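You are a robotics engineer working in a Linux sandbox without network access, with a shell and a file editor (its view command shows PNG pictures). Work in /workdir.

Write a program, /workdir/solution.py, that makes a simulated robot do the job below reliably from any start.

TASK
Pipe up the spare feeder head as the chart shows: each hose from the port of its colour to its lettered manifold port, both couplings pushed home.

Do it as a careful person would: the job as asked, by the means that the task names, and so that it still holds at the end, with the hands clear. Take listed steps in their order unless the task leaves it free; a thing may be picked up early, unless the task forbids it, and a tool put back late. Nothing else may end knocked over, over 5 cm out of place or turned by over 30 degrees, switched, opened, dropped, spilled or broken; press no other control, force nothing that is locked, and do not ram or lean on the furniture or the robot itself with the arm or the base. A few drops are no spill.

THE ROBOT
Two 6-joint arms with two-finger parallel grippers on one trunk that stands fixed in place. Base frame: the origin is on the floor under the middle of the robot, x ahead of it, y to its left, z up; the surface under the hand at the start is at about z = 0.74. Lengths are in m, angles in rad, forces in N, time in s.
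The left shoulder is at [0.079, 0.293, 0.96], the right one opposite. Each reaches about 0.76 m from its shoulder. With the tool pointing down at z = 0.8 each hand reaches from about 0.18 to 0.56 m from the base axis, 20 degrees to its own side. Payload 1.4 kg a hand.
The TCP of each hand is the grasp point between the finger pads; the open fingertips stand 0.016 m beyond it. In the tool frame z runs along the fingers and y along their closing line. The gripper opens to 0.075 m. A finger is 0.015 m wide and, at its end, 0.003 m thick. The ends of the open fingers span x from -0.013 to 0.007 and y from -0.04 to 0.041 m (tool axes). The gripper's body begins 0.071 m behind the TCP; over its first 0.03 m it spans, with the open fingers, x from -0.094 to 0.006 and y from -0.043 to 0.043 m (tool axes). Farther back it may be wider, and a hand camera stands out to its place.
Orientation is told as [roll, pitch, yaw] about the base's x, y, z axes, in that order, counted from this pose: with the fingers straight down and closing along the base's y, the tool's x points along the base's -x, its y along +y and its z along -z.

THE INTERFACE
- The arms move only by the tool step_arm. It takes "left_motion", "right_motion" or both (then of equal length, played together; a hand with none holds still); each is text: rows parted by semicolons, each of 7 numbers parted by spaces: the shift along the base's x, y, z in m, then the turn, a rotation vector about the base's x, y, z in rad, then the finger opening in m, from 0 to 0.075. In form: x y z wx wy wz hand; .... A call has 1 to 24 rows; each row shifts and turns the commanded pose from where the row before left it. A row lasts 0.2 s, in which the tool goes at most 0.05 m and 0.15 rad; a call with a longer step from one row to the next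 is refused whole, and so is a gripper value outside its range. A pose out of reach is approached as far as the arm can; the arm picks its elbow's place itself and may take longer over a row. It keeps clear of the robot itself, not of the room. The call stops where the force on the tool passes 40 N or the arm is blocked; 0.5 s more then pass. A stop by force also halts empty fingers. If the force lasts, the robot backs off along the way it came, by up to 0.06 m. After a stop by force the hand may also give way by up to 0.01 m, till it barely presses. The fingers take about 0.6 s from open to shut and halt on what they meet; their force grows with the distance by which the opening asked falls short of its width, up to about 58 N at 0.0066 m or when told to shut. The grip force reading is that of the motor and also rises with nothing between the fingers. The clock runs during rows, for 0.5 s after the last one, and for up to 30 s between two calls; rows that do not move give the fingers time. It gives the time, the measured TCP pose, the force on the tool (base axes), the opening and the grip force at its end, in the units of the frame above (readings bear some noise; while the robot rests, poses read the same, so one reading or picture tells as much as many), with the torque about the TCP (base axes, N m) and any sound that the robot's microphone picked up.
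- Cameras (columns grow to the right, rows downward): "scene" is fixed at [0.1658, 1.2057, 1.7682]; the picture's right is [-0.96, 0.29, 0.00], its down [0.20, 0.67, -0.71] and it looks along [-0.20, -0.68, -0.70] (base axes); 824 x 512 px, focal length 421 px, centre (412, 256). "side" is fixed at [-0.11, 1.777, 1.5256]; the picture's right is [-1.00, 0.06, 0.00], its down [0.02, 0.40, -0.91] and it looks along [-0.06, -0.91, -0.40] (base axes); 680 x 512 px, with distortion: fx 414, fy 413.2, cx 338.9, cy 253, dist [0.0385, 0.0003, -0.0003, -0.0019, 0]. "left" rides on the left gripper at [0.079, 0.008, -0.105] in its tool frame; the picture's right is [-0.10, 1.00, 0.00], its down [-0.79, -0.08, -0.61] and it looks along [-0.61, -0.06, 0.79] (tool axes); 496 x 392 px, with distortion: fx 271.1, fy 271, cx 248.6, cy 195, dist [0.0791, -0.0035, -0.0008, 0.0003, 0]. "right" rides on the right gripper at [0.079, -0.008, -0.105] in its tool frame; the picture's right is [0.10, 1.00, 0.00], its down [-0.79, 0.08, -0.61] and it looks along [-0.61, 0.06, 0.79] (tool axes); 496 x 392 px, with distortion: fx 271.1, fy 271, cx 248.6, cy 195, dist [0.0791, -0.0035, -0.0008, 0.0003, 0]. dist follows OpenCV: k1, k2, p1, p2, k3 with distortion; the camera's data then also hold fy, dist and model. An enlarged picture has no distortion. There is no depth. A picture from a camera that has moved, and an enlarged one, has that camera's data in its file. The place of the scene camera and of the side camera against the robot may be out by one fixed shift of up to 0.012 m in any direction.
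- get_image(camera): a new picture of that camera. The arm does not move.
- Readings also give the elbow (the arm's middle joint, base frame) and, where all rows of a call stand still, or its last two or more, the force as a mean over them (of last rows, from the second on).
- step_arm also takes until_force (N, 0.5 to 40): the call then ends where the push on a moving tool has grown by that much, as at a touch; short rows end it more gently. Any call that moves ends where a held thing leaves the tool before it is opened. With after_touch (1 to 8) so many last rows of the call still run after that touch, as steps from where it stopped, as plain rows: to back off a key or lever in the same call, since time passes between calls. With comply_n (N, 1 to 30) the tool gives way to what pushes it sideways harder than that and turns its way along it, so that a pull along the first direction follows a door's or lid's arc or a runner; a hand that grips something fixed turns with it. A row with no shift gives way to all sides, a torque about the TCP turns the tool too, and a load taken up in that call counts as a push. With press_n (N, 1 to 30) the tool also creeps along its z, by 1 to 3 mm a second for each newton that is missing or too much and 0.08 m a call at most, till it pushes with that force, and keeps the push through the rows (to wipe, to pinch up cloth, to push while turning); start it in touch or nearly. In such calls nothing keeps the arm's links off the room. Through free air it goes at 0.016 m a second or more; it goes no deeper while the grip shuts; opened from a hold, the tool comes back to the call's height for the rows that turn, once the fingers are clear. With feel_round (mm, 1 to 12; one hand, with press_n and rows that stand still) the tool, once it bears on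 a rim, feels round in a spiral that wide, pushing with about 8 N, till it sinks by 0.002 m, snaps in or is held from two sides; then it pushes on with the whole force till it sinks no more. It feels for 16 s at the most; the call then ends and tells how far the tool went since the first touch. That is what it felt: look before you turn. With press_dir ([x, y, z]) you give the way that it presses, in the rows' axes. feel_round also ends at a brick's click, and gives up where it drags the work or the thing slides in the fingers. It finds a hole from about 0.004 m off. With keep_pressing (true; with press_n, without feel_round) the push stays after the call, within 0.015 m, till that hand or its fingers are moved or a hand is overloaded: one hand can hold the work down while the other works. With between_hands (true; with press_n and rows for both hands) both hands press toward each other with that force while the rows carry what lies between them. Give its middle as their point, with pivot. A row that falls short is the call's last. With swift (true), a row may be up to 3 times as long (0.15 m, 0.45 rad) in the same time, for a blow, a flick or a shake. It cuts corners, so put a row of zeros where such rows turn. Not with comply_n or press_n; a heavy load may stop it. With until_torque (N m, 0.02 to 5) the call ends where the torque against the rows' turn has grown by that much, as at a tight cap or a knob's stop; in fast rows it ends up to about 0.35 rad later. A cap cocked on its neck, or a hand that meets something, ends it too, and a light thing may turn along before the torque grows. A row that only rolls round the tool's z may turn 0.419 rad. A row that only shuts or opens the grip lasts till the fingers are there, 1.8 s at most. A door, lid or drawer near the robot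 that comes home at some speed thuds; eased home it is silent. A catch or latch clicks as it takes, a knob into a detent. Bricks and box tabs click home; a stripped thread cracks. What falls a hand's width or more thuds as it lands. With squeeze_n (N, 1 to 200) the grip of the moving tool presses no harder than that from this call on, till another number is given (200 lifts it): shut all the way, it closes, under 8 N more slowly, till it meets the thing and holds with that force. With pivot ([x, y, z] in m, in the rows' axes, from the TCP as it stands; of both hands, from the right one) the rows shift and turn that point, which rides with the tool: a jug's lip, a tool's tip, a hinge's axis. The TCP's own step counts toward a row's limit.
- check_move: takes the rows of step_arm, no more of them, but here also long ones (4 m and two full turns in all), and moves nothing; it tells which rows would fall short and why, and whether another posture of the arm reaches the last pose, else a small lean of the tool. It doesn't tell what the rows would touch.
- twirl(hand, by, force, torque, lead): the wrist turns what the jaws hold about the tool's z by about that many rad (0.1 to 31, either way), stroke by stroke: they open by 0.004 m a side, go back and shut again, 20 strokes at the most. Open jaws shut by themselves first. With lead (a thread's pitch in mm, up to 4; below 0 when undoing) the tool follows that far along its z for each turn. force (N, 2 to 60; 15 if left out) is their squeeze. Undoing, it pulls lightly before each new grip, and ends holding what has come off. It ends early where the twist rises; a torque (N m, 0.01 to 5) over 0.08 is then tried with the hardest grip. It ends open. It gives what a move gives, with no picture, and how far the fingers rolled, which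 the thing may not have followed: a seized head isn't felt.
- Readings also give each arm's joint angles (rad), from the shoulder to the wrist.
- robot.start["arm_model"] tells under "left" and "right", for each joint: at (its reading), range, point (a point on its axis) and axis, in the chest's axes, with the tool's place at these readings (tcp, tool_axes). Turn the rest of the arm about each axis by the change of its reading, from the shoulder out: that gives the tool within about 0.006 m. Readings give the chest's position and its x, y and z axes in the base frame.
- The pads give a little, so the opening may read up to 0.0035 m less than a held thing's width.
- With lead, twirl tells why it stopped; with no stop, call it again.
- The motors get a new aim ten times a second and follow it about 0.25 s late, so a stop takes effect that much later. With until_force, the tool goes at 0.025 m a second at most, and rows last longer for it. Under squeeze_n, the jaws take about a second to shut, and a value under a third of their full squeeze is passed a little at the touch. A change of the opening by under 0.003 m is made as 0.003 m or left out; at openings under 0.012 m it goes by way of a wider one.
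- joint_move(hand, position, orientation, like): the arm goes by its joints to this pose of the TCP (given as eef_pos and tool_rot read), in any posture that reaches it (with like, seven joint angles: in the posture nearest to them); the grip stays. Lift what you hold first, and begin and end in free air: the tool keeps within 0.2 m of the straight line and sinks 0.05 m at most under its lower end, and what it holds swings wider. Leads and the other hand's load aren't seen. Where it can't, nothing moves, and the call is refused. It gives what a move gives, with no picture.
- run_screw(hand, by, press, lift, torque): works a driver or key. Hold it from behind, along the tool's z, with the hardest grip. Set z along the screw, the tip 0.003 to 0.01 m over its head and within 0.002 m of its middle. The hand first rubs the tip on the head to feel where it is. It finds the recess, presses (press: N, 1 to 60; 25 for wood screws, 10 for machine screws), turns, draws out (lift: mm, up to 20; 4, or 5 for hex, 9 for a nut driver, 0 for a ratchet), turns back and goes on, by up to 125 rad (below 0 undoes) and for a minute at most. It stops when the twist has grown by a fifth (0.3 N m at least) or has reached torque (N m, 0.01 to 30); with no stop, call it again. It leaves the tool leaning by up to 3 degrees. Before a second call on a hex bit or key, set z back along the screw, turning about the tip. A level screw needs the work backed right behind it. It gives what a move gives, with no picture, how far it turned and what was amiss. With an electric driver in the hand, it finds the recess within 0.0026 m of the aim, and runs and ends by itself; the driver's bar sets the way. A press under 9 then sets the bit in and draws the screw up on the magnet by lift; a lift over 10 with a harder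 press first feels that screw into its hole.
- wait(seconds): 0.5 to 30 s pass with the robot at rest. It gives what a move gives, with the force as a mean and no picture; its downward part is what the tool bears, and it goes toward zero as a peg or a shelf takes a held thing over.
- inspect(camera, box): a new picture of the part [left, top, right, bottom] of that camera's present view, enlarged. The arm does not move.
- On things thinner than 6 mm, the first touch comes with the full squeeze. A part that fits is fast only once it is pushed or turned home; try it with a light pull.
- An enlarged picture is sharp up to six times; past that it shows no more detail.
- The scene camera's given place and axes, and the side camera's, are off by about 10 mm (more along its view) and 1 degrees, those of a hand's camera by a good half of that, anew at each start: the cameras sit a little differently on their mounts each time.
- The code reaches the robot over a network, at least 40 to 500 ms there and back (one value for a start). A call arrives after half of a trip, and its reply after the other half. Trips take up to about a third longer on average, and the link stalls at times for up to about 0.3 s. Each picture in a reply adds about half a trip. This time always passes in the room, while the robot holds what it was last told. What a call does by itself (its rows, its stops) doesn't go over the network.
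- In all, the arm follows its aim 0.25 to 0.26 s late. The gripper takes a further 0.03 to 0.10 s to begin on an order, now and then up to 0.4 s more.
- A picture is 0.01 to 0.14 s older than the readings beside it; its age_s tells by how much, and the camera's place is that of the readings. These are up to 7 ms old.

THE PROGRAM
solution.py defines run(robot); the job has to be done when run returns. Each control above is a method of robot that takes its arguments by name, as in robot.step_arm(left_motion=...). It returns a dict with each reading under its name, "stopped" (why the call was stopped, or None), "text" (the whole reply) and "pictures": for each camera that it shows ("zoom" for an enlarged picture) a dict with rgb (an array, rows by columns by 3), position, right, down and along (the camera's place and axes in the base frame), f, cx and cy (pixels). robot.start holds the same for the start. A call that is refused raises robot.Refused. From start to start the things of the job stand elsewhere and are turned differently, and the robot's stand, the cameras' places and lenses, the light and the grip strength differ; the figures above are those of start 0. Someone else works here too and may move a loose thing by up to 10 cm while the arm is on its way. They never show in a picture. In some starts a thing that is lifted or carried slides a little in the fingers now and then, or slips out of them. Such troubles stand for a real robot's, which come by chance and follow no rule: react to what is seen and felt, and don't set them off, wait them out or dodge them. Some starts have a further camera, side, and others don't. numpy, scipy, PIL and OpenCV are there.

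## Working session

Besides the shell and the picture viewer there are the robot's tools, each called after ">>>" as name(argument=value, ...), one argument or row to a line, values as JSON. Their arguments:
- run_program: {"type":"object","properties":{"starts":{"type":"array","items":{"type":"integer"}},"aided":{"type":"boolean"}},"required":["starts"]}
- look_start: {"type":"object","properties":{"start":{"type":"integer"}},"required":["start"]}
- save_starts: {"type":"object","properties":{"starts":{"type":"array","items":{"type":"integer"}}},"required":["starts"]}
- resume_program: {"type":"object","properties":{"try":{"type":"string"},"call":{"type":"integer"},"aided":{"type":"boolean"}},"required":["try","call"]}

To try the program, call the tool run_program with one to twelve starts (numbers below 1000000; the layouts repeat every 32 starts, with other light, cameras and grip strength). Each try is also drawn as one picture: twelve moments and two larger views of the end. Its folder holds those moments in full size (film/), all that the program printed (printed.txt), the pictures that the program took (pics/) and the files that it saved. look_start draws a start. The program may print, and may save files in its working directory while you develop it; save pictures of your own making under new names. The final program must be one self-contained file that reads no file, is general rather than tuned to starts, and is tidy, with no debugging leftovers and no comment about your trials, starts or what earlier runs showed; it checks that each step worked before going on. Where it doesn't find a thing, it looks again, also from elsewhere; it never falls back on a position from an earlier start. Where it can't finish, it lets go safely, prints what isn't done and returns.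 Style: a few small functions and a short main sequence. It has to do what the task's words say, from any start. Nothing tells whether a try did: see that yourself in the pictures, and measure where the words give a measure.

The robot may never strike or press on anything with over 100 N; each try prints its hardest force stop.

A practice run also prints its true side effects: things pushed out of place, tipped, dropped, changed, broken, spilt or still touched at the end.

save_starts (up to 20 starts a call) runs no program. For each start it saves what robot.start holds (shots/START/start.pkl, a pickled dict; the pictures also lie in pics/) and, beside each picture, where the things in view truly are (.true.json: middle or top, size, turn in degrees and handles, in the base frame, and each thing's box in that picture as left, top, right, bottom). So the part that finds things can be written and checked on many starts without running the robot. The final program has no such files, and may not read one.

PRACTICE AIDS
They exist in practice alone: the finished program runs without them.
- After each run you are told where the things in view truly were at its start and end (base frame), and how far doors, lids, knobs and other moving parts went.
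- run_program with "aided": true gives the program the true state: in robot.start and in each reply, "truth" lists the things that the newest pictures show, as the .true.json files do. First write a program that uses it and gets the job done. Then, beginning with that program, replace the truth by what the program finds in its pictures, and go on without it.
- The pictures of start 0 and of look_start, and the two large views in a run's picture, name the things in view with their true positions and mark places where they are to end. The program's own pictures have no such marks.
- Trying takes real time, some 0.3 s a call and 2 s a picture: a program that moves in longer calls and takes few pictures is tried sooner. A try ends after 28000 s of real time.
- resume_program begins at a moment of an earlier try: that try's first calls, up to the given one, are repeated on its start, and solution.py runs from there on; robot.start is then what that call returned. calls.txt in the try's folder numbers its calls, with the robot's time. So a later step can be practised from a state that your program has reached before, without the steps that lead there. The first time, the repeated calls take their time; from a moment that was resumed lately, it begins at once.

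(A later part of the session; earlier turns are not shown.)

```bash
cd /workdir && wc -l src/*.py exp.py && cat build.sh && cat src/p1_core.py src/p2_head.py
```

```text
   58 src/dev.py
  277 src/p1_core.py
  273 src/p2_head.py
   79 src/p3_fit.py
  179 src/p4_see.py
  236 src/p5_grasp.py
  497 src/p6_job.py
    0 exp.py
 1599 total
cat src/p*.py ${1:-exp.py} src/dev.py > solution.py; python -c "import ast;ast.parse(open('solution.py').read())"
"""Pipe up the feeder head: five hoses, each from its coloured port to its lettered port."""
from collections import namedtuple
from copy import copy

import cv2
import numpy as np
from scipy.ndimage import gaussian_filter1d, map_coordinates
from scipy.optimize import least_squares
from scipy.spatial.transform import Rotation

BENCH = 0.74
AHEAD, LEFT, UP = np.eye(3)
FINGERS_DOWN = np.diag([-1.0, 1.0, -1.0])


class Failure(Exception):
    """The job can't go on."""


# ---------------------------------------------------------------- geometry (of single poses or arrays of them)

def turn(vector):
    vector = np.asarray(vector, float)
    return Rotation.from_rotvec(vector.reshape(-1, 3)).as_matrix().reshape(*vector.shape, 3)


def about(axis, degrees):
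    return turn(np.radians(degrees)[..., None] * axis)


def unit(vector):
    return vector / np.linalg.norm(vector, axis=-1, keepdims=True)


def frame(point=np.zeros(3), axes=np.eye(3)):
    pose = np.zeros(np.broadcast_shapes(np.shape(point)[:-1], axes.shape[:-2]) + (4, 4))
    pose[..., :3, :3], pose[..., :3, 3], pose[..., 3, 3] = axes, point, 1
    return pose


def place(pose, points):
    points = np.asarray(points)
    return points @ np.swapaxes(pose[..., :3, :3], -1, -2) + (pose[..., None, :3, 3] if pose.ndim > 2 else pose[:3, 3])


def seen_from(pose, points):
    return place(np.linalg.inv(pose), points)


def nudge(six):
    """The pose for a shift and a rotation vector."""
    return frame(six[:3], turn(six[3:6]))


def change(start, end):
    """The shift and the rotation vector, in base axes, from one pose to another."""
    spin = end[..., :3, :3] @ np.swapaxes(start[..., :3, :3], -1, -2)
    vector = Rotation.from_matrix(spin.reshape(-1, 3, 3)).as_rotvec().reshape(spin.shape[:-1])
    return np.concatenate([end[..., :3, 3] - start[..., :3, 3], vector], axis=-1)


def rows_for(six, pace):
    count = int(max(np.linalg.norm(six[:3]) / pace, np.linalg.norm(six[3:]) / 0.14)) + 1
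    return [six / count] * count


def shifted(pose, by):
    return frame(by) @ pose


def heading(vector):
    return np.degrees(np.arctan2(vector[..., 1], vector[..., 0]))


def hand_axes(yaw, tilt):
    """Fingers down, leant forward by tilt, then turned about the vertical by yaw (degrees)."""
    return about(UP, yaw) @ about(-LEFT, tilt) @ FINGERS_DOWN


def combinations(*values):
    """Every combination of these values, one in each row."""
    return np.reshape(np.meshgrid(*values, indexing="ij"), (len(values), -1)).T


def grid(us, vs):
    """Points (u, v, 0), with u along the rows and v along the columns."""
    return combinations(us, vs, [0]).reshape(len(us), len(vs), 3)


# ---------------------------------------------------------------- arms and cameras

WIDE = 0.075
CAMERA = np.array([0.079, 0, -0.105])
SAFE_HEIGHT = 0.89
# How much each joint gives, unseen by its reading, for each metre that the hand reaches out from it.
SAG = np.array([0, 0.04, 0.035, 0, 0, 0])


def crowding(poses):
    """How much farther ahead each of these poses has to be for the hand's camera to clear the robot's chest."""
    x, y, z = np.moveaxis((poses @ np.r_[CAMERA, 1])[..., :3], -1, 0)
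    return np.maximum(0.208 - 0.5 * np.maximum(abs(y) - 0.35, 0) - np.maximum(z - 0.99, 0) - x, 0)


class Arm:
    """One arm. Poses are true ones: the calibrated joint offsets are applied to the readings."""
    JOINTS = [0, 1, 3, 4, 5, 6]

    def __init__(self, robot, side):
        self.robot, self.side, self.sign = robot, side, 1 if side == "left" else -1
        model, chest = robot.start["arm_model"][side], np.array(robot.start["chest position"])
        self.rest, limits, points, axes = (
            np.array(model[key])[self.JOINTS] for key in ("at", "range", "point", "axis"))
        self.points, self.axes = points + chest, unit(axes)
        self.low, self.high = np.maximum(limits[:, 0] + 0.06, [-9, -9, 0.5, -9, -9, -9]), limits[:, 1] - 0.06
        self.tool = frame(chest + model["tcp"], Rotation.from_matrix(np.transpose(model["tool_axes"])).as_matrix())
        self.offsets, self.mount, self.play_angle = np.zeros(6), np.zeros(6), 0.0
        self.grip, self.tint, self.shot, self.sounds = WIDE, None, None, ""
        self.take(robot.start)

    def take(self, reply):
        self.reply = reply
        self.sounds += str(reply.get("heard") or "")
        self.joints = np.array(reply[self.side + "_joint angles"])[self.JOINTS]
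        self.read = frame(reply[self.side + "_eef_pos"],
                          Rotation.from_euler("xyz", reply[self.side + "_tool_rot"]).as_matrix() @ FINGERS_DOWN)
        self.width = reply[self.side + "_width"]
        self.force = np.array(reply[self.side + "_force"])

    def heard(self, sound):
        """Whether this sound has come since it was last asked for."""
        came, self.sounds = sound in self.sounds, self.sounds.replace(sound, "")
        return came

    def chain(self, joints):
        """The tool's pose, and a point on each joint's axis with that axis."""
        spins = turn(self.axes * (joints - self.rest)[..., None])
        links = frame(self.points - (spins @ self.points[..., None])[..., 0], spins)
        for i in range(1, 6):
            links[..., i, :, :] = links[..., i - 1, :, :] @ links[..., i, :, :]
        points, axes = ((links[..., :3, :3] @ rest[..., None])[..., 0] for rest in (self.points, self.axes))
        return links[..., 5, :, :] @ self.tool, points + links[..., :3, 3], axes

    def correction(self, joints):
        """What takes a pose as read at these joint angles to the true one."""
        read, points, axes = self.chain(joints)
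        levers = (np.cross(place(read, [-0.035, 0, -0.13]) - points, -UP) * axes).sum(axis=1)
        slack = SAG * (levers - 0.27) + np.eye(6)[4] * self.play_angle * np.tanh(levers[4] / 0.004)
        return self.chain(joints + self.offsets + slack)[0] @ np.linalg.inv(read)

    @property
    def pose(self):
        return self.correction(self.joints) @ self.read

    def solve(self, poses, lever=0.2):
        """The joint readings that come nearest to these poses, and whether they reach them."""
        joints = np.zeros(poses.shape[:-2] + (6,)) + [0, 0.6, 1.5, 0.8, 1.57, 0]
        joints[..., 0] = np.radians(heading(poses[..., :3, 3] - self.points[0])) * self.axes[0, 2]
        weights = np.repeat([1, lever], 3)
        for _ in range(25):
            now, points, axes = self.chain(joints + self.offsets)
            miss = change(now, poses) * weights
            slopes = np.concatenate([np.cross(axes, now[..., None, :3, 3] - points), axes], axis=-1) * weights
            pull = (slopes @ miss[..., None])[..., 0]
            free = np.where(pull > 0, joints < self.high, joints > self.low)[..., None]
            normal = slopes * free @ np.swapaxes(slopes * free, -1, -2) + 3e-4 * np.eye(6)
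            step = np.linalg.solve(normal, pull[..., None] * free)[..., 0]
            step /= np.maximum(1, np.abs(step).max(axis=-1, keepdims=True) / 0.5)
            joints = np.clip(joints + step, self.low, self.high)
        return joints, np.linalg.norm(miss, axis=-1) < 0.0005

    def reaches(self, poses):
        return self.solve(poses)[1] & (crowding(poses) == 0)

    def nearest(self, pose):
        """This pose, or the nearest that the arm can take."""
        return self.chain(self.solve(pose, lever=0.05)[0] + self.offsets)[0]

    def play(self, rows, **options):
        """Run rows of a shift and a turn each. False if they were stopped."""
        for first in range(0, len(rows), 24):
            text = ";".join(" ".join("%.5f" % v for v in (*row, self.grip)) for row in rows[first:first + 24])
            self.take(self.robot.step_arm(**{self.side + "_motion": text}, **options))
            if self.reply["stopped"]:
                return False
        return True

    def move(self, *poses, pace=0.045, **options):
        """Go through these poses in straight lines, at pace metres a row, and ease into the last."""
        rows, last = [], self.read
        for pose, joints in zip(poses, self.solve(np.array(poses))[0]):
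            goal = np.linalg.inv(self.correction(joints)) @ pose
            rows += rows_for(change(last, goal), pace)
            last = goal
        return self.play(rows[:-1] + [rows[-1] * part for part in (0.55, 0.27, 0.12, 0.06, 0)], **options)

    def route(self, *stops):
        """Poses that lead the joints evenly through these stops, or as near to them as they can come."""
        path = np.vstack([self.joints, self.solve(np.array(stops), lever=0.05)[0]])
        legs = [np.linspace(a, b, int(np.abs(b - a).max() / 0.27) + 2)[1:] for a, b in zip(path, path[1:])]
        poses = self.chain(np.vstack(legs) + self.offsets)[0]
        return list(shifted(poses, np.outer(crowding(poses), AHEAD)))

    def travel(self, pose, *then):
        """Go to this pose by way of the free air over the bench, then through the others."""
        ends = [shifted(end, UP * max(0, SAFE_HEIGHT - end[2, 3])) for end in (self.pose, pose)]
        near = np.linalg.norm(change(*ends)[:2]) < 0.04 and np.linalg.norm(change(*ends)[3:]) < 0.35
        return self.move(*self.route(*([] if near else ends), pose), *then)

    def set_grip(self, width, **options):
        self.grip = width
        self.play([np.zeros(6)] * 2, **options)

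    def park(self):
        home = frame([0.22, 0.48 * self.sign, 1.0], hand_axes(40 * self.sign, 6))
        if np.linalg.norm(change(self.pose, home)[:3]) > 0.03:
            self.travel(home)

    def look(self, box=None):
        if box is not None:
            return Shot(self, self.robot.inspect(camera=self.side, box=box)["pictures"]["zoom"])
        self.shot = Shot(self, self.robot.get_image(camera=self.side)["pictures"][self.side])
        return self.shot

    def zoom(self, point, half):
        """An enlarged picture round this point, half pixels to each side."""
        spot = self.shot.pixels(place(self.shot.tool, seen_from(self.pose, point)))
        half = np.array([half, 0.8 * half])
        spot = np.clip(spot, half, self.shot.rgb.shape[1::-1] - half)
        return self.look([int(v) for v in (*spot - half, *spot + half)])


class Shot:
    """A picture of a hand camera."""

    def __init__(self, arm, picture):
        self.arm, self.joints, self.tool_read, self.width = arm, arm.joints, arm.read, arm.width
        self.rgb = picture["rgb"].astype(np.float32)
        self.focal = np.array([picture["f"], picture.get("fy", picture["f"])])
        self.centre = np.array([picture["cx"], picture["cy"]])
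        self.dist = np.array(picture.get("dist", np.zeros(5)), float)
        axes = np.transpose([picture["right"], picture["down"], picture["along"]])
        self.read = frame(picture["position"], Rotation.from_matrix(axes).as_matrix())
        self.update()

    def update(self):
        correction = self.arm.correction(self.joints)
        self.pose, self.tool = correction @ self.read @ nudge(self.arm.mount), correction @ self.tool_read
        self.eye = self.pose[:3, 3]

    def pixels(self, points, pose=None):
        local = seen_from(self.pose if pose is None else pose, points)
        depth = np.maximum(local[..., 2], 1e-3)
        x, y = local[..., 0] / depth, local[..., 1] / depth
        k1, k2, p1, p2, k3 = self.dist
        r2 = np.minimum(x * x + y * y, 4)
        gain = 1 + r2 * (k1 + r2 * (k2 + r2 * k3))
        return np.stack([x * gain + 2 * p1 * x * y + p2 * (r2 + 2 * x * x),
                         y * gain + 2 * p2 * x * y + p1 * (r2 + 2 * y * y)], -1) * self.focal + self.centre

    def on_level(self, pixels, height):
        """Where the rays of these pixels meet a level plane."""
        flat = (np.reshape(pixels, (-1, 1, 2)) - self.centre) / self.focal
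        flat = cv2.undistortPoints(flat, np.eye(3), self.dist).reshape(-1, 2)
        rays = np.c_[flat, np.ones(len(flat))] @ self.pose[:3, :3].T
        return self.eye + rays * (height - self.eye[2]) / rays[:, 2:]

    def sample(self, points, image=None):
        """The image's values where a grid of points shows; zero outside it."""
        return cv2.remap(self.rgb if image is None else image, np.float32(self.pixels(points)), None, cv2.INTER_LINEAR)


def view_of(target, distance, yaw, tilt, roll=0):
    """A pose from which the target shows in the open part of the picture, clear of the fingers."""
    axes = hand_axes(yaw, tilt) @ about(UP, roll)
    return frame(target - axes @ (np.array([-0.33, 0, 0.94]) * distance + CAMERA), axes)


# ---------------------------------------------------------------- colours

# Hue in degrees and saturation of each colour, after dividing by the bench's own colour.
HUES = {"red": (0, 1.1), "yellow": (43, 0.72), "green": (136, 0.52), "blue": (-133, 0.7)}


def light_and_chroma(image):
    light = image.mean(axis=-1) + 0.03
    red, green, blue = np.moveaxis(image, -1, 0) / light
    return light, (2 * red - green - blue) / 6 ** 0.5 + 1j * (green - blue) / 2 ** 0.5


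def share(colour, image, ground=1.0):
    """How much of this colour each pixel holds, from 0 to 1. In the image the bench is (1, 1, 1)."""
    light, chroma = light_and_chroma(image)
    if colour == "white":
        return np.float32(np.clip((light / ground - 1.1) / 0.35, 0, 1) * np.clip((0.3 - abs(chroma)) / 0.12, 0, 1))
    hue, full = HUES[colour]
    chroma = chroma * np.exp(-1j * np.radians(hue))
    return np.float32(np.clip(1.4 * (chroma.real - 1.8 * abs(chroma.imag)) / full - 0.1, 0, 1))


def bench_colour(shot):
    """The colour of the bare bench in this picture: its known tint, as bright as it shows here."""
    pixels = shot.rgb[:len(shot.rgb) // 2:3, ::3].reshape(-1, 3) / shot.arm.tint
    light = pixels.mean(axis=1)
    plain = np.linalg.norm(pixels - light[:, None], axis=1) < 0.055 * light
    return np.float32(shot.arm.tint * np.median(light[plain] if plain.mean() > 0.05 else light))


# ---------------------------------------------------------------- the head, and calibration on it

# The head's frame has its origin in the middle manifold port, x into the ports and y to the left.
PORT_Y = np.array([185, 140, 90, 45, 0, -45, -90, -140, -185, -230]) / 1000
PORT_HEIGHT = 0.040
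MANIFOLD = [2, 3, 4, 5, 6]
COLOURED = [0, 1, 7, 8, 9]
FACE_STEP = 0.0005


def ports(head):
    return place(head, np.outer(PORT_Y, LEFT))


def disc(radius):
    """A round kernel with a soft edge; the radius is in pixels."""
    span = np.arange(-15, 16)
    return np.clip(radius + 0.5 - np.hypot(*np.meshgrid(span, span)), 0, 1).astype(np.float32)


def holes(shot, head, ys, zs):
    """Pixels of the dark, round holes that show in this part of the head's face."""
    light = shot.sample(place(head, grid(zs, ys)[..., ::-1])).max(axis=2)
    core, rim = disc(0.0046 / FACE_STEP), disc(0.007 / FACE_STEP)
    match = cv2.filter2D(light, -1, (rim - core) / (rim - core).sum() - core / core.sum())
    soft = cv2.GaussianBlur(light, (0, 0), 1.5)
    peaks = (match == cv2.dilate(match, np.ones((21, 21)))) & (match > 4)
    circle = about(UP, np.arange(0, 360, 15))[:, :2, 0].T / FACE_STEP
    found = []
    for row, col in np.argwhere(peaks[20:-20, 20:-20]) + 20:
        inner, outer = (soft[tuple(np.rint(circle * radius + [[row], [col]]).astype(int))] for radius in (0.002, 0.009))
        if outer.min() > 1.45 * inner.max() + 4 and outer.max() < 1.6 * outer.min():
            fine = [(a - c) / (2 * (a - 2 * b + c)) * FACE_STEP
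                    for a, b, c in (match[row - 1:row + 2, col], match[row, col - 1:col + 2])]
            found.append(shot.pixels(place(head, [0, ys[col] + fine[1], zs[row] + fine[0]])))
    return found


def ring_colours(shot, spots, radius):
    """The colour on a circle round each of these points of the head's face."""
    return np.median(shot.sample(spots[:, None] + radius * about(AHEAD, np.arange(0, 360, 15)) @ UP), axis=1)


def match_row(shot, pixels):
    """Match holes to the row of ports: a score, the head's pose, and the pixel of each port that shows."""
    spots = shot.on_level(pixels, BENCH + PORT_HEIGHT)
    ring, beyond = ring_colours(shot, spots, 0.013), ring_colours(shot, spots, 0.0175)
    ringed = np.linalg.norm(ring - beyond, axis=1) > 0.12 * np.linalg.norm(beyond, axis=1)
    unlike = np.isin(np.arange(len(PORT_Y)), MANIFOLD)[:, None] == ringed
    spots = spots[:, 0] + 1j * spots[:, 1]
    one, other, left, right = np.int32(combinations(*[range(len(spots))] * 2, *[range(len(PORT_Y))] * 2)).T
    along = (spots[one] - spots[other]) / np.maximum(PORT_Y[left] - PORT_Y[right], 1e-9)
    middle = spots[one] - along * PORT_Y[left]
    gaps = abs((middle[:, None] + along[:, None] * PORT_Y)[..., None] - spots) + unlike
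    scores = np.exp(-(gaps.min(axis=2) / 0.005) ** 2).sum(axis=1) * (abs(abs(along) - 1) < 0.12) * (along.imag > 0.8)
    best = scores.argmax()
    head = frame([middle[best].real, middle[best].imag, BENCH + PORT_HEIGHT], turn(UP * np.angle(along[best] / 1j)))
    return scores[best], head, {i: pixels[gap.argmin()] for i, gap in enumerate(gaps[best]) if gap.min() < 0.007}


def search_head(shot):
    """Look for the row of ports anywhere in a picture whose camera may be well askew."""
    pixels, matches, askew = [], [(0, None, {})], copy(shot)
    for ahead in (0.14, 0.18, 0.22, 0.27, 0.33):
        wall = frame([shot.eye[0] + ahead, shot.eye[1], BENCH + PORT_HEIGHT])
        for pixel in holes(shot, wall, np.arange(-0.36, 0.36, FACE_STEP), np.arange(-0.09, 0.08, FACE_STEP)):
            if all(np.linalg.norm(pixel - other) > 8 for other in pixels):
                pixels.append(pixel)
    for error in combinations(range(-12, 13, 4), range(-12, 13, 4), [0]) if pixels else []:
        askew.pose = frame(shot.eye, turn(np.radians(error)) @ shot.pose[:3, :3])
        matches.append(match_row(askew, np.array(pixels)))
    _, head, seen = max(matches, key=lambda match: match[0])
    return (head, seen) if len(seen) >= 5 and 0 < len(set(seen) & set(MANIFOLD)) < len(seen) else (None, {})


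def ports_near(shot, head, within):
    """The pixel of each port that shows within this distance of where it is expected."""
    span = np.arange(-within - 0.011, within + 0.011, FACE_STEP)
    found = {index: holes(shot, head, span + y, span) for index, y in enumerate(PORT_Y)}
    return {index: pixels[0] for index, pixels in found.items() if len(pixels) == 1}


# The corners of the open fingertips that stand out farthest in the hand's picture, in tool axes.
TIP_CORNERS = np.array([[0.0065, -0.0391, 0.0148], [0.0065, 0.0391, 0.0148]])


def fingertip_pixels(opened, shut):
    """The two open fingertips, from two pictures of the same place; None if they don't stand out."""
    ratio = np.divide(*(cv2.GaussianBlur(shot.rgb.max(axis=2) + 1, (0, 0), 0.8) for shot in (opened, shut)))
    ratio /= np.median(ratio)
    cover = np.clip((0.95 - ratio) / (0.95 - np.percentile(ratio, 3)), 0, 1)
    _, labels, sizes, _ = cv2.connectedComponentsWithStats(
        cv2.morphologyEx(np.uint8(cover > 0.45), cv2.MORPH_OPEN, np.ones((3, 3))))
    tips = []
    for label in 1 + np.argsort(sizes[1:, cv2.CC_STAT_AREA])[-2:]:
        rows, cols = np.nonzero(labels == label)
        top = max(rows.min(), 3)
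        col = cols[rows < top + 4].mean()
        tips.append([col, top + 2.5 - cover[top - 3:top + 3, int(col):int(col) + 2].mean(axis=1).sum()])
    tips, expected = np.array(sorted(tips)), opened.pixels(place(opened.tool_read, TIP_CORNERS), opened.read)
    return tips if len(tips) == 2 and np.abs(tips - expected).max() < 0.2 * opened.focal[0] else None


def whitening(shot, points):
    """Weighs the misses of these points' pixels, given that each joint has a little play."""
    _, pivots, axes = shot.arm.chain(shot.joints)
    base = shot.pixels(points)
    slopes = np.array([(shot.pixels(points - 1e-4 * np.cross(axis, points - pivot)) - base).ravel() / 1e-4
                       for pivot, axis in zip(pivots, axes)])
    slopes *= np.radians([0.1, 0.1, 0.1, 0.15, 0.2, 0.15])[:, None]
    return np.linalg.inv(np.linalg.cholesky(slopes.T @ slopes + np.eye(base.size) * (0.001 * shot.focal[0]) ** 2))


class Calibration:
    """Fits the head's pose, and each arm's joint offsets and camera mount, to what was seen."""
    SPREAD = np.r_[np.radians([1, 1, 1, 2.5, 2.5, 2.5]), 0.005, 0.005, 0.009, np.radians([0.5, 0.5, 0.5, 0.3])]
    # Views of the ports: y along the head, distance, yaw, tilt, roll.
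    VIEWS = {"left": [(0.08, 0.22, 0, 35, 0), (0, 0.28, 0, 35, 45), (-0.1, 0.28, -25, 35, -50), (-0.15, 0.22, 0, 33, 0),
                      (0.1, 0.26, -35, 20, 0), (0, 0.3, 0, 25, 0), (0.1, 0.25, 0, 30, -40), (-0.1, 0.25, -30, 30, 20)],
             "right": [(-0.12, 0.24, 0, 33, 0), (-0.12, 0.29, 10, 25, 0), (-0.14, 0.27, 10, 35, 45),
                       (-0.14, 0.27, 10, 35, -45), (-0.17, 0.24, 40, 25, 0), (-0.06, 0.26, 25, 35, 0),
                       (-0.17, 0.22, 0, 25, 0), (-0.1, 0.28, 30, 30, 30)]}

    def __init__(self, arms):
        self.arms, self.head = arms, None
        self.sightings, self.tips = [], []

    def misfit(self, values):
        self.head = frame(values[:3], turn(UP * values[3]))
        errors = values[4:].reshape(len(self.arms), -1)
        for arm, error in zip(self.arms, errors):
            arm.offsets, arm.mount, arm.play_angle = error[:6], error[6:12], error[12]
        misses = [(errors / self.SPREAD).ravel(), [(values[2] - BENCH - PORT_HEIGHT) / 0.0004]]
        for shot, indices, pixels, weight in self.sightings:
            shot.update()
            misses.append(weight @ (shot.pixels(ports(self.head)[indices]) - pixels).ravel())
        for shot, pixels in self.tips:
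            miss = shot.pixels(place(shot.tool_read, TIP_CORNERS), shot.read @ nudge(shot.arm.mount)) - pixels
            misses.append(miss.ravel() / shot.focal[0] / 0.001)
        return np.concatenate(misses)

    def fit(self):
        start = np.r_[self.head[:3, 3], change(frame(), self.head)[5],
                      np.ravel([np.r_[arm.offsets, arm.mount, arm.play_angle] for arm in self.arms])]
        self.misfit(least_squares(self.misfit, start, x_scale=0.01, max_nfev=12).x)

    def add(self, shot, seen):
        """Take in the ports seen in a picture, but for those that don't fit. False if too few do."""
        while len(seen) >= 4:
            indices, pixels = list(seen), np.array(list(seen.values()))
            self.sightings.append((shot, indices, pixels, whitening(shot, ports(self.head)[indices])))
            self.fit()
            misses = np.linalg.norm(shot.pixels(ports(self.head)[indices]) - pixels, axis=1)
            dbg('sighting', shot.arm.side, indices, misses.max().round(1))
            if misses.max() < 5:
                return True
            self.sightings.pop()
            del seen[indices[misses.argmax()]]
        self.fit()
        return False

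    def sight_fingertips(self, arm):
        """Find the fingertips in the hand's picture, and the bench's tint behind them."""
        for y in (0.09, 0.0, 0.18):
            arm.grip = WIDE
            arm.travel(frame([0.30, y + 0.06 * arm.sign, 0.87], FINGERS_DOWN))
            opened = arm.look([115, 50, 385, 215])
            arm.set_grip(0.0)
            tips = fingertip_pixels(opened, arm.look([115, 50, 385, 215]))
            if tips is not None:
                self.tips.append((opened, tips))
                colour = np.median(opened.rgb.reshape(-1, 3), axis=0)
                arm.tint = colour / colour.mean()
                return
        raise Failure("the %s camera doesn't show the fingertips" % arm.side)

    def find_head(self, arm):
        for y, tilt in ((0.19, 25), (0.05, 25), (0.33, 25), (0.15, 40), (-0.1, 30)):
            arm.travel(frame([0.32, y, 0.95], hand_axes(0, tilt)))
            shot = arm.look()
            self.head, seen = search_head(shot)
            if seen and self.add(shot, seen):
                return
        raise Failure("the feeder head wasn't found")

    def sight_ports(self, arm):
        good = 0
        for y, *view in self.VIEWS[arm.side]:
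            arm.travel(view_of(place(self.head, LEFT * y), *view))
            shot = arm.look()
            good += self.add(shot, ports_near(shot, self.head, 0.015) if good > 1 else search_head(shot)[1])
            if good == 5:
                break
        if good < 3:
            raise Failure("the %s camera doesn't show the ports" % arm.side)

    def coloured_ports(self):
        """The port of each colour."""
        rings = {index: [] for index in COLOURED}
        for shot, indices, *_ in self.sightings:
            for index, ring in zip(indices, ring_colours(shot, ports(self.head)[indices], 0.012) / bench_colour(shot)):
                rings.get(index, []).append(ring)
        rings = np.array([np.median(ring or [np.ones(3)], axis=0) for ring in rings.values()])
        found = {colour: COLOURED[share(colour, rings).argmax()] for colour in HUES if share(colour, rings).max() > 0.3}
        rest = set(COLOURED) - set(found.values())
        if len(rest) > 1:
            raise Failure("the ports' colours can't be told apart")
        return {**found, "white": rest.pop()}


def chart_rows(shot, head):
    """The colours of the chart's bars from row A down to row E; None if they don't all show."""
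    sheet = head @ frame([0.33, 0, 0.09], about(LEFT, -55) @ FINGERS_DOWN)
    image = shot.sample(place(sheet, grid(np.arange(-0.2, 0.2, 0.001), np.arange(0.3, -0.3, -0.001)))) / bench_colour(shot)
    light, chroma = light_and_chroma(image)
    paper = cv2.morphologyEx(np.uint8((light > 1.3) & (abs(chroma) < 0.3)), cv2.MORPH_CLOSE, np.ones((30, 1)))
    starts = {}
    for colour in HUES:
        bars = cv2.morphologyEx(np.uint8(share(colour, image) * paper > 0.4), cv2.MORPH_OPEN, np.ones((3, 25)))
        count, labels, sizes, _ = cv2.connectedComponentsWithStats(bars)
        if count < 2:
            return None
        rows, cols = np.nonzero(labels == 1 + sizes[1:, cv2.CC_STAT_AREA].argmax())
        starts[colour] = np.array([rows[cols < cols.min() + 5].mean(), cols.min()])
    order = sorted(starts, key=lambda colour: starts[colour][0])
    steps = np.diff([starts[colour][0] for colour in order])
    row, col = np.int32(2 * starts[order[0]] - starts[order[1]])
    letter_above = np.mean(light[row - 8:row + 8, col - 22:col - 6] < 0.9) > 0.5
    order.insert(steps.argmax() + 1 if steps.max() > 1.5 * steps.min() else 0 if letter_above else 4, "white")
    dbg('chart', starts, letter_above)
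    return order if np.ptp([col for _, col in starts.values()]) < 0.8 * steps.sum() else None


def read_chart(arm, head):
    """The manifold port of each colour."""
    for yaw, tilt in ((0, 42), (-15, 42), (15, 50)):
        arm.travel(view_of(place(head, [0.3, 0, 0.03]), 0.47, yaw, tilt))
        order = chart_rows(arm.look(), head)
        if order:
            return dict(zip(order, MANIFOLD))
    raise Failure("the chart can't be read")
```

```bash
cd /workdir && cat src/p3_fit.py src/p4_see.py
```

```text
# ---------------------------------------------------------------- shapes, and fitting them to pictures

# A coupling's frame has its origin in the shoulder that meets the port, and x along the stem.
STEM, BODY, FERRULE, HALF_WIDTH = 0.014, 0.028, 0.008, 0.008
HOSE_LENGTH, HOSE_RADIUS = 0.43, 0.0033
FRONT = about(AHEAD, np.arange(22.5, 360, 45)) @ LEFT * HALF_WIDTH / 0.924
REAR = FRONT - AHEAD * BODY

# Boxes in the head's frame: the base plate, the port blocks, and the gauge and nozzles on them.
HEAD_BOXES = np.array([[[-0.006, -0.255, -0.04], [0.07, 0.21, -0.032]], [[0, -0.25, -0.04], [0.05, 0.205, 0.026]],
                       [[0.04, -0.021, -0.04], [0.066, 0.021, 0.053]]]
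                      + [[[0.02, y - 0.014, -0.04], [0.06, y + 0.014, 0.053]] for y in PORT_Y[COLOURED]])
PLUGGED_BOX = np.array([[-0.05, -0.01, -0.01], [0, 0.01, 0.01]])


def finger_corners(width):
    """The corners of each finger at this opening, in tool axes."""
    side = np.array([[x, width / 2 + y, z] for x, thick, z in (
        (0.007, 0.003, 0.015), (-0.005, 0.003, 0.015), (0.007, 0.028, -0.058), (-0.086, 0.028, -0.058)) for y in (0, thick)])
    return np.array([side, side * [1, -1, 1]])


def pieces(corners, parts):
    """A line through these corners, cut into short pieces: (start, end) for each."""
    corners = np.asarray(corners, float)
    steps = np.linspace(0, len(corners) - 1, (len(corners) - 1) * parts + 1)
    points = np.transpose([np.interp(steps, np.arange(len(corners)), column) for column in corners.T])
    return np.stack([points[:-1], points[1:]], axis=1)


def arc(x, radius, half_angle, count):
    """Pieces of a circle round the x axis, to both sides of its top."""
    return pieces(AHEAD * x + about(AHEAD, np.linspace(-half_angle, half_angle, count + 1)) @ UP * radius, 1)


HELD_EDGES = np.concatenate([pieces(FRONT[:4], 4), pieces(REAR[:4], 4), pieces(REAR[4:6], 3), pieces(REAR[6:], 3),
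                             pieces([FRONT[1], REAR[1]], 3), pieces([FRONT[2], REAR[2]], 3),
                             arc(-BODY, 0.0055, 80, 6), arc(-BODY - FERRULE, 0.0045, 100, 8)])
PORT_EDGES = np.concatenate([arc(0, 0.0075, 150, 16), arc(0, 0.0044, 180, 16)])


def outline(shot, coupling):
    """The edges of a coupling's body that stand out against what is behind it."""
    corners = np.vstack([FRONT, REAR])
    hull = cv2.convexHull(np.float32(shot.pixels(place(coupling, corners))), returnPoints=False).ravel()
    return np.concatenate([pieces(ends, 1 + int(np.linalg.norm(ends[1] - ends[0]) / 0.005))
                           for ends in corners[np.c_[hull, np.roll(hull, 1)]]])


def fit_edges(shot, pose, edges, spread, image=None):
    """Shift and turn a pose, by about spread (mm, degrees), till its edges lie on the picture's; and how well they do."""
    image = np.sqrt(shot.rgb) if image is None else image
    spread = np.r_[np.divide(spread[:3], 1000), np.radians(spread[3:])] + 1e-7
    random, reach, total = np.random.default_rng(0), 90, np.zeros(6)
    for scale in (1.0, 0.25):
        def middles(six):
            return shot.pixels(place(pose @ nudge(total + six), edges.mean(axis=1)))
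        ends = shot.pixels(place(pose @ nudge(total), edges))
        normals = unit(ends[:, 1] - ends[:, 0] + 1e-9)[:, ::-1] * [1, -1]
        slopes = np.array([((middles(1e-4 * step) - middles(0 * step)) * normals).sum(axis=1) / 1e-4 for step in np.eye(6)])
        across = np.arange(-reach, reach + 1)[:, None] * normals[:, None]
        profiles = np.mean([cv2.remap(image, np.float32(across + (ends[:, :1] * (1 - t) + ends[:, 1:] * t)), None,
                                      cv2.INTER_LINEAR, borderMode=cv2.BORDER_REPLICATE)
                            for t in np.linspace(0.1, 0.9, 7)], axis=0).reshape(len(edges), 2 * reach + 1, -1)
        contrast = np.linalg.norm(gaussian_filter1d(profiles, 1.3, axis=1, order=1), axis=2)
        contrast = contrast / (contrast + 0.25)
        tries = random.normal(size=(8000, 6)) * spread * scale
        for blur in np.geomspace(3 * scale + 0.5, 0.5, 12):
            at = np.clip(tries @ slopes + reach, 0, 2 * reach) + np.arange(len(edges)) * (2 * reach + 1)
            flat = gaussian_filter1d(contrast, blur, axis=1).ravel()
            fits = np.interp(at, np.arange(len(flat)), flat).mean(axis=1)
            order = np.argsort(0.002 * (((total + tries) / spread) ** 2).sum(axis=1) - fits)
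            best, fit = tries[order[0]], fits[order[0]]
            one, two, three = tries[order[random.integers(60, size=(3, 800))]]
            tries = np.vstack([tries[order[:60]], one + 0.5 * (two - three)])
        total = total + best
    return pose @ nudge(total), fit


# ---------------------------------------------------------------- what lies on the bench

# A loose end of a hose: the coupling's pose, and points 6 mm apart along the hose from there.
End = namedtuple("End", "coupling hose")

# Points round the middle of a lying coupling in mm, and how much its colour counts at them.
FLANKS = combinations([-9, -3, 3, 9], [-5.5, 5.5], [0])
SURROUND = [(combinations([-12, -4, 4, 12], [-15, 15], [0]), -0.4), (combinations([28, 33], [-5, 0, 5], [0]), -0.5),
            (combinations([-28, -33], [-8, 8], [0]), -0.5), (combinations([-29, -33, -37], [0], [0]), 0.3)]


def fill_hull(image, points, value):
    cv2.fillConvexPoly(image, cv2.convexHull(np.int32(np.rint(np.clip(points, -9999, 9999)))), value)


class Bench:
    """The bench from above, each part as it was last seen."""
    STEP, CORNER = 0.0015, np.array([0.14, -0.50])
    POINTS = grid(np.arange(0.14, 0.82, STEP), np.arange(-0.50, 0.82, STEP)) + UP * (BENCH + 0.006)

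    def __init__(self, head):
        self.head, self.plugged = head, set()
        self.image, self.known = np.ones(self.POINTS.shape, np.float32), np.zeros(self.POINTS.shape[:2], bool)

    @property
    def boxes(self):
        return [*HEAD_BOXES, *(PLUGGED_BOX + LEFT * PORT_Y[index] for index in self.plugged)]

    def cells(self, points):
        return ((np.asarray(points)[..., :2] - self.CORNER) / self.STEP)[..., ::-1]

    def at(self, layer, points):
        cells = self.cells(points)
        return map_coordinates(layer, [cells[..., 1], cells[..., 0]], order=1)

    def visible(self, shot):
        """Where the picture shows the bench steeply enough, past the fingers and the head."""
        free = np.ones(shot.rgb.shape[:2], np.float32)
        for finger in finger_corners(shot.width):
            fill_hull(free, shot.pixels(place(shot.tool, finger)), 0)
        free[int(shot.pixels(place(shot.tool, [0.007, 0, -0.058]))[1]):] = 0
        seen = (shot.sample(self.POINTS, cv2.erode(free, np.ones((9, 9)))) > 0.99) & (unit(shot.eye - self.POINTS)[..., 2] > 0.5)
        seen = np.uint8(seen)
        for box in self.boxes:
            corners = place(self.head, combinations(*box.T))
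            stretch = (shot.eye[2] - self.POINTS[0, 0, 2]) / np.maximum(shot.eye[2] - corners[:, 2:], 0.01)
            fill_hull(seen, self.cells(shot.eye + (corners - shot.eye) * stretch), 0)
        return cv2.erode(seen, np.ones((5, 5))) > 0

    def see(self, shot):
        self.shot, self.seen = shot, self.visible(shot)
        self.image[self.seen] = (shot.sample(self.POINTS) / bench_colour(shot))[self.seen]
        self.known |= self.seen
        self.sort_out()

    def sort_out(self):
        """Tell the bare bench from small things on it and from large ones, which may be tall."""
        light, chroma = light_and_chroma(self.image)
        self.ground = cv2.medianBlur(np.uint8(np.clip(light * 100, 1, 255)), 41) / np.float32(100)
        solid = (light > 1.27) | (light < 0.6) | (abs(chroma) > 0.35)
        crowded = cv2.blur(np.float32(solid), (35, 35)) > 0.12 + 0.6 * cv2.blur(np.float32(self.known), (35, 35))
        large = cv2.dilate(cv2.erode(np.uint8(crowded & self.known), np.ones((7, 7))), np.ones((25, 25)))
        self.open = cv2.dilate(large, np.ones((9, 9))) == 0
        self.tall = np.float32(large * (self.POINTS[..., 0] > 0.28))
        self.clutter = np.float32((light > 1.3 * self.ground) | (light < 0.6) | (abs(chroma) > 0.33))

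    def taken(self):
        """Where not to lay anything: on other things, before the plugged ports, and on what hasn't been seen."""
        x, y, _ = np.moveaxis(seen_from(self.head, self.POINTS), -1, 0)
        plugged = PORT_Y[list(self.plugged)]
        piped = (abs(x + 0.08) < 0.08) & (y > min(plugged, default=1) - 0.005) & (y < max(plugged, default=-1) + 0.005)
        return cv2.blur(np.float32(self.clutter + self.tall + 0.2 * piped + 0.05 * ~self.known), (7, 7))

    def layer(self, colour):
        return share(colour, self.image, self.ground) * self.open

    def strands(self, colour):
        """The layer of a colour without patches that are too wide for a hose."""
        layer = self.layer(colour)
        return layer * (cv2.dilate(cv2.erode(layer, np.uint8(disc(6.5))), np.uint8(disc(10))) < 0.4)

    def forget(self, colour):
        self.image[cv2.dilate(self.layer(colour), np.ones((7, 7))) > 0.3] = 1
        self.sort_out()

    def where(self, colour):
        """The place round which most of this colour was seen."""
        amount = cv2.GaussianBlur(np.float32(self.strands(colour) > 0.5), (0, 0), 50, borderType=cv2.BORDER_CONSTANT)
        return self.POINTS[np.unravel_index(amount.argmax(), amount.shape)]

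    def likeness(self, layer, middles):
        """How much it looks as if a coupling lay with its middle at each of these poses."""
        flanks = self.at(layer, place(middles, FLANKS / 1000)).reshape(-1, 4, 2).min(axis=2).mean(axis=1)
        return flanks + sum(weight * self.at(layer, place(middles, points / 1000)).mean(axis=1) for points, weight in SURROUND)

    def ends(self, colour, least):
        """The loose ends of this colour that show with at least this clarity in the latest picture."""
        layer, strands, found = self.layer(colour), self.strands(colour), []
        thick = cv2.erode(cv2.morphologyEx(layer * self.seen, cv2.MORPH_CLOSE, np.uint8(disc(3.5))), np.uint8(disc(3.5)))
        tries = combinations(*[np.arange(-0.012, 0.013, 0.002)] * 2, [0], np.arange(0, 360, 10))
        while thick.max() > 0.5:
            row, col = np.unravel_index(thick.argmax(), thick.shape)
            cv2.circle(thick, (int(col), int(row)), 10, 0, -1)
            poses = frame(self.POINTS[row, col] + tries[:, :3], about(UP, tries[:, 3]))
            scores = self.likeness(layer, poses)
            if scores.max() > 0.7:
                pose = poses[scores.argmax()] @ frame([BODY / 2, 0, BENCH + HALF_WIDTH - self.POINTS[0, 0, 2]])
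                pose, fit = self.refine(colour, pose)
                options = [End(way, self.follow(strands, way)) for way in (pose, pose @ frame(-AHEAD * BODY, about(UP, 180)))]
                end = max(options, key=lambda option: self.at(layer, option.hose[:8]).sum())
                dbg('cand', colour, end.coupling[:2, 3], heading(end.coupling[:, 0]).round(), scores.max().round(2), fit.round(2), [len(o.hose) for o in options])
                clarity = scores.max() + 5 * fit + 0.02 * min(len(end.hose), 15)
                if len(end.hose) > 4 and clarity > least:
                    found.append((clarity, end))
        ends = []
        for _, end in sorted(found, key=lambda entry: -entry[0]):
            if all(np.linalg.norm(middle(end.coupling) - middle(other.coupling)) > 0.016 for other in ends):
                ends.append(end)
        return ends

    def stretches(self, colour):
        """A long stretch of this hose, as an end from each side, for when its couplings don't show."""
        layer = self.strands(colour)
        lines = cv2.blur(layer, (3, 3)) * self.seen * cv2.GaussianBlur(layer, (0, 0), 25) * (cv2.blur(layer, (11, 11)) < 0.55)
        seeds = frame(self.POINTS[np.unravel_index(lines.argmax(), lines.shape)], about(UP, np.arange(0, 180, 10)))
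        seed = seeds[self.at(layer, place(seeds, np.outer(np.linspace(-0.015, 0.015, 11), AHEAD))).sum(axis=1).argmax()]
        ahead = frame([BODY + FERRULE, 0, BENCH + HALF_WIDTH - seed[2, 3]])
        one, other = (self.follow(layer, seed @ frame(axes=about(UP, way)) @ ahead) for way in (0, 180))
        hose = np.vstack([one[::-1], other[1:]])
        if len(hose) < 25 or self.at(layer, hose).mean() < 0.6:
            return []
        return [End(frame(way[0], about(UP, heading(way[0] - way[6]))), way[6:]) for way in (hose, hose[::-1])]

    def coupling_near(self, colour, coupling):
        """Where the coupling that was expected at this pose lies in the latest picture; nothing if it isn't there."""
        tries = combinations(*[np.arange(-0.024, 0.025, 0.002)] * 2, [0], np.arange(-30, 31, 10))
        poses = coupling @ frame(tries[:, :3] - AHEAD * BODY / 2, about(UP, tries[:, 3]))
        scores = self.likeness(self.layer(colour) * self.seen, poses) - np.linalg.norm(tries * [8, 8, 0, 0.005], axis=1)
        pose, fit = max((self.refine(colour, poses[scores.argmax()] @ frame(AHEAD * (BODY / 2 + x))) for x in (-0.007, 0, 0.007)),
                        key=lambda found: found[1])
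        dbg('near', scores.max().round(2), fit.round(2), (change(coupling, pose) * [1000, 1000, 0, 0, 0, 57])[[0, 1, 5]].round())
        return [pose] if scores.max() > 0.25 and fit > 0.35 else []

    def hose_near(self, colour, site):
        """Where the hose that was expected at this site lies in the latest picture; nothing if it isn't there."""
        layer = self.strands(colour) * self.seen
        aside, yaw = combinations(np.arange(-0.025, 0.026, 0.001), np.arange(-40, 41, 5)).T
        poses = site @ frame(aside[:, None] * LEFT, about(UP, yaw))
        across = self.at(layer, place(poses, combinations([-12, -6, 0, 6, 12], [-9, -3, 0, 3, 9], [0]) / 1000))
        scores = across.reshape(-1, 5, 5).mean(axis=1) @ [-0.3, 0.3, 0.4, 0.3, -0.3] - 5 * abs(aside)
        return [poses[scores.argmax()]] if scores.max() > 0.35 else []

    def refine(self, colour, coupling):
        image = 6 * share(colour, self.shot.rgb / bench_colour(self.shot), self.at(self.ground, middle(coupling)[None])[0])
        centred = frame(AHEAD * BODY / 2)
        edges = place(centred, outline(self.shot, coupling))
        pose, fit = fit_edges(self.shot, coupling @ np.linalg.inv(centred), edges, [3, 2, 0, 0, 0, 6], image)
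        return pose @ centred, fit

    def follow(self, layer, coupling):
        """Points 6 mm apart along the hose that leaves this coupling."""
        paths = place(coupling, [[[-BODY - FERRULE, 0, HOSE_RADIUS - HALF_WIDTH]]])
        yaws, scores, bends = heading(-coupling[None, :, 0]), np.zeros(1), np.arange(-36, 37, 3)
        best_score, best = 0, paths[0]
        while paths.shape[1] < HOSE_LENGTH / 0.006 and scores[0] > best_score - 2:
            yaws = yaws[:, None] + bends
            steps = paths[:, -1:] + 0.006 * about(UP, yaws) @ AHEAD
            scores = scores[:, None] + self.at(layer, steps) - 0.3 - (bends / 52) ** 2
            kept = np.unravel_index(np.argsort(-scores, axis=None)[:60], scores.shape)
            paths, yaws, scores = np.hstack([paths[kept[0]], steps[kept][:, None]]), yaws[kept], scores[kept]
            if scores[0] > best_score:
                best_score, best = scores[0], paths[0]
        return best


def middle(coupling):
    return place(coupling, -AHEAD * BODY / 2)
```

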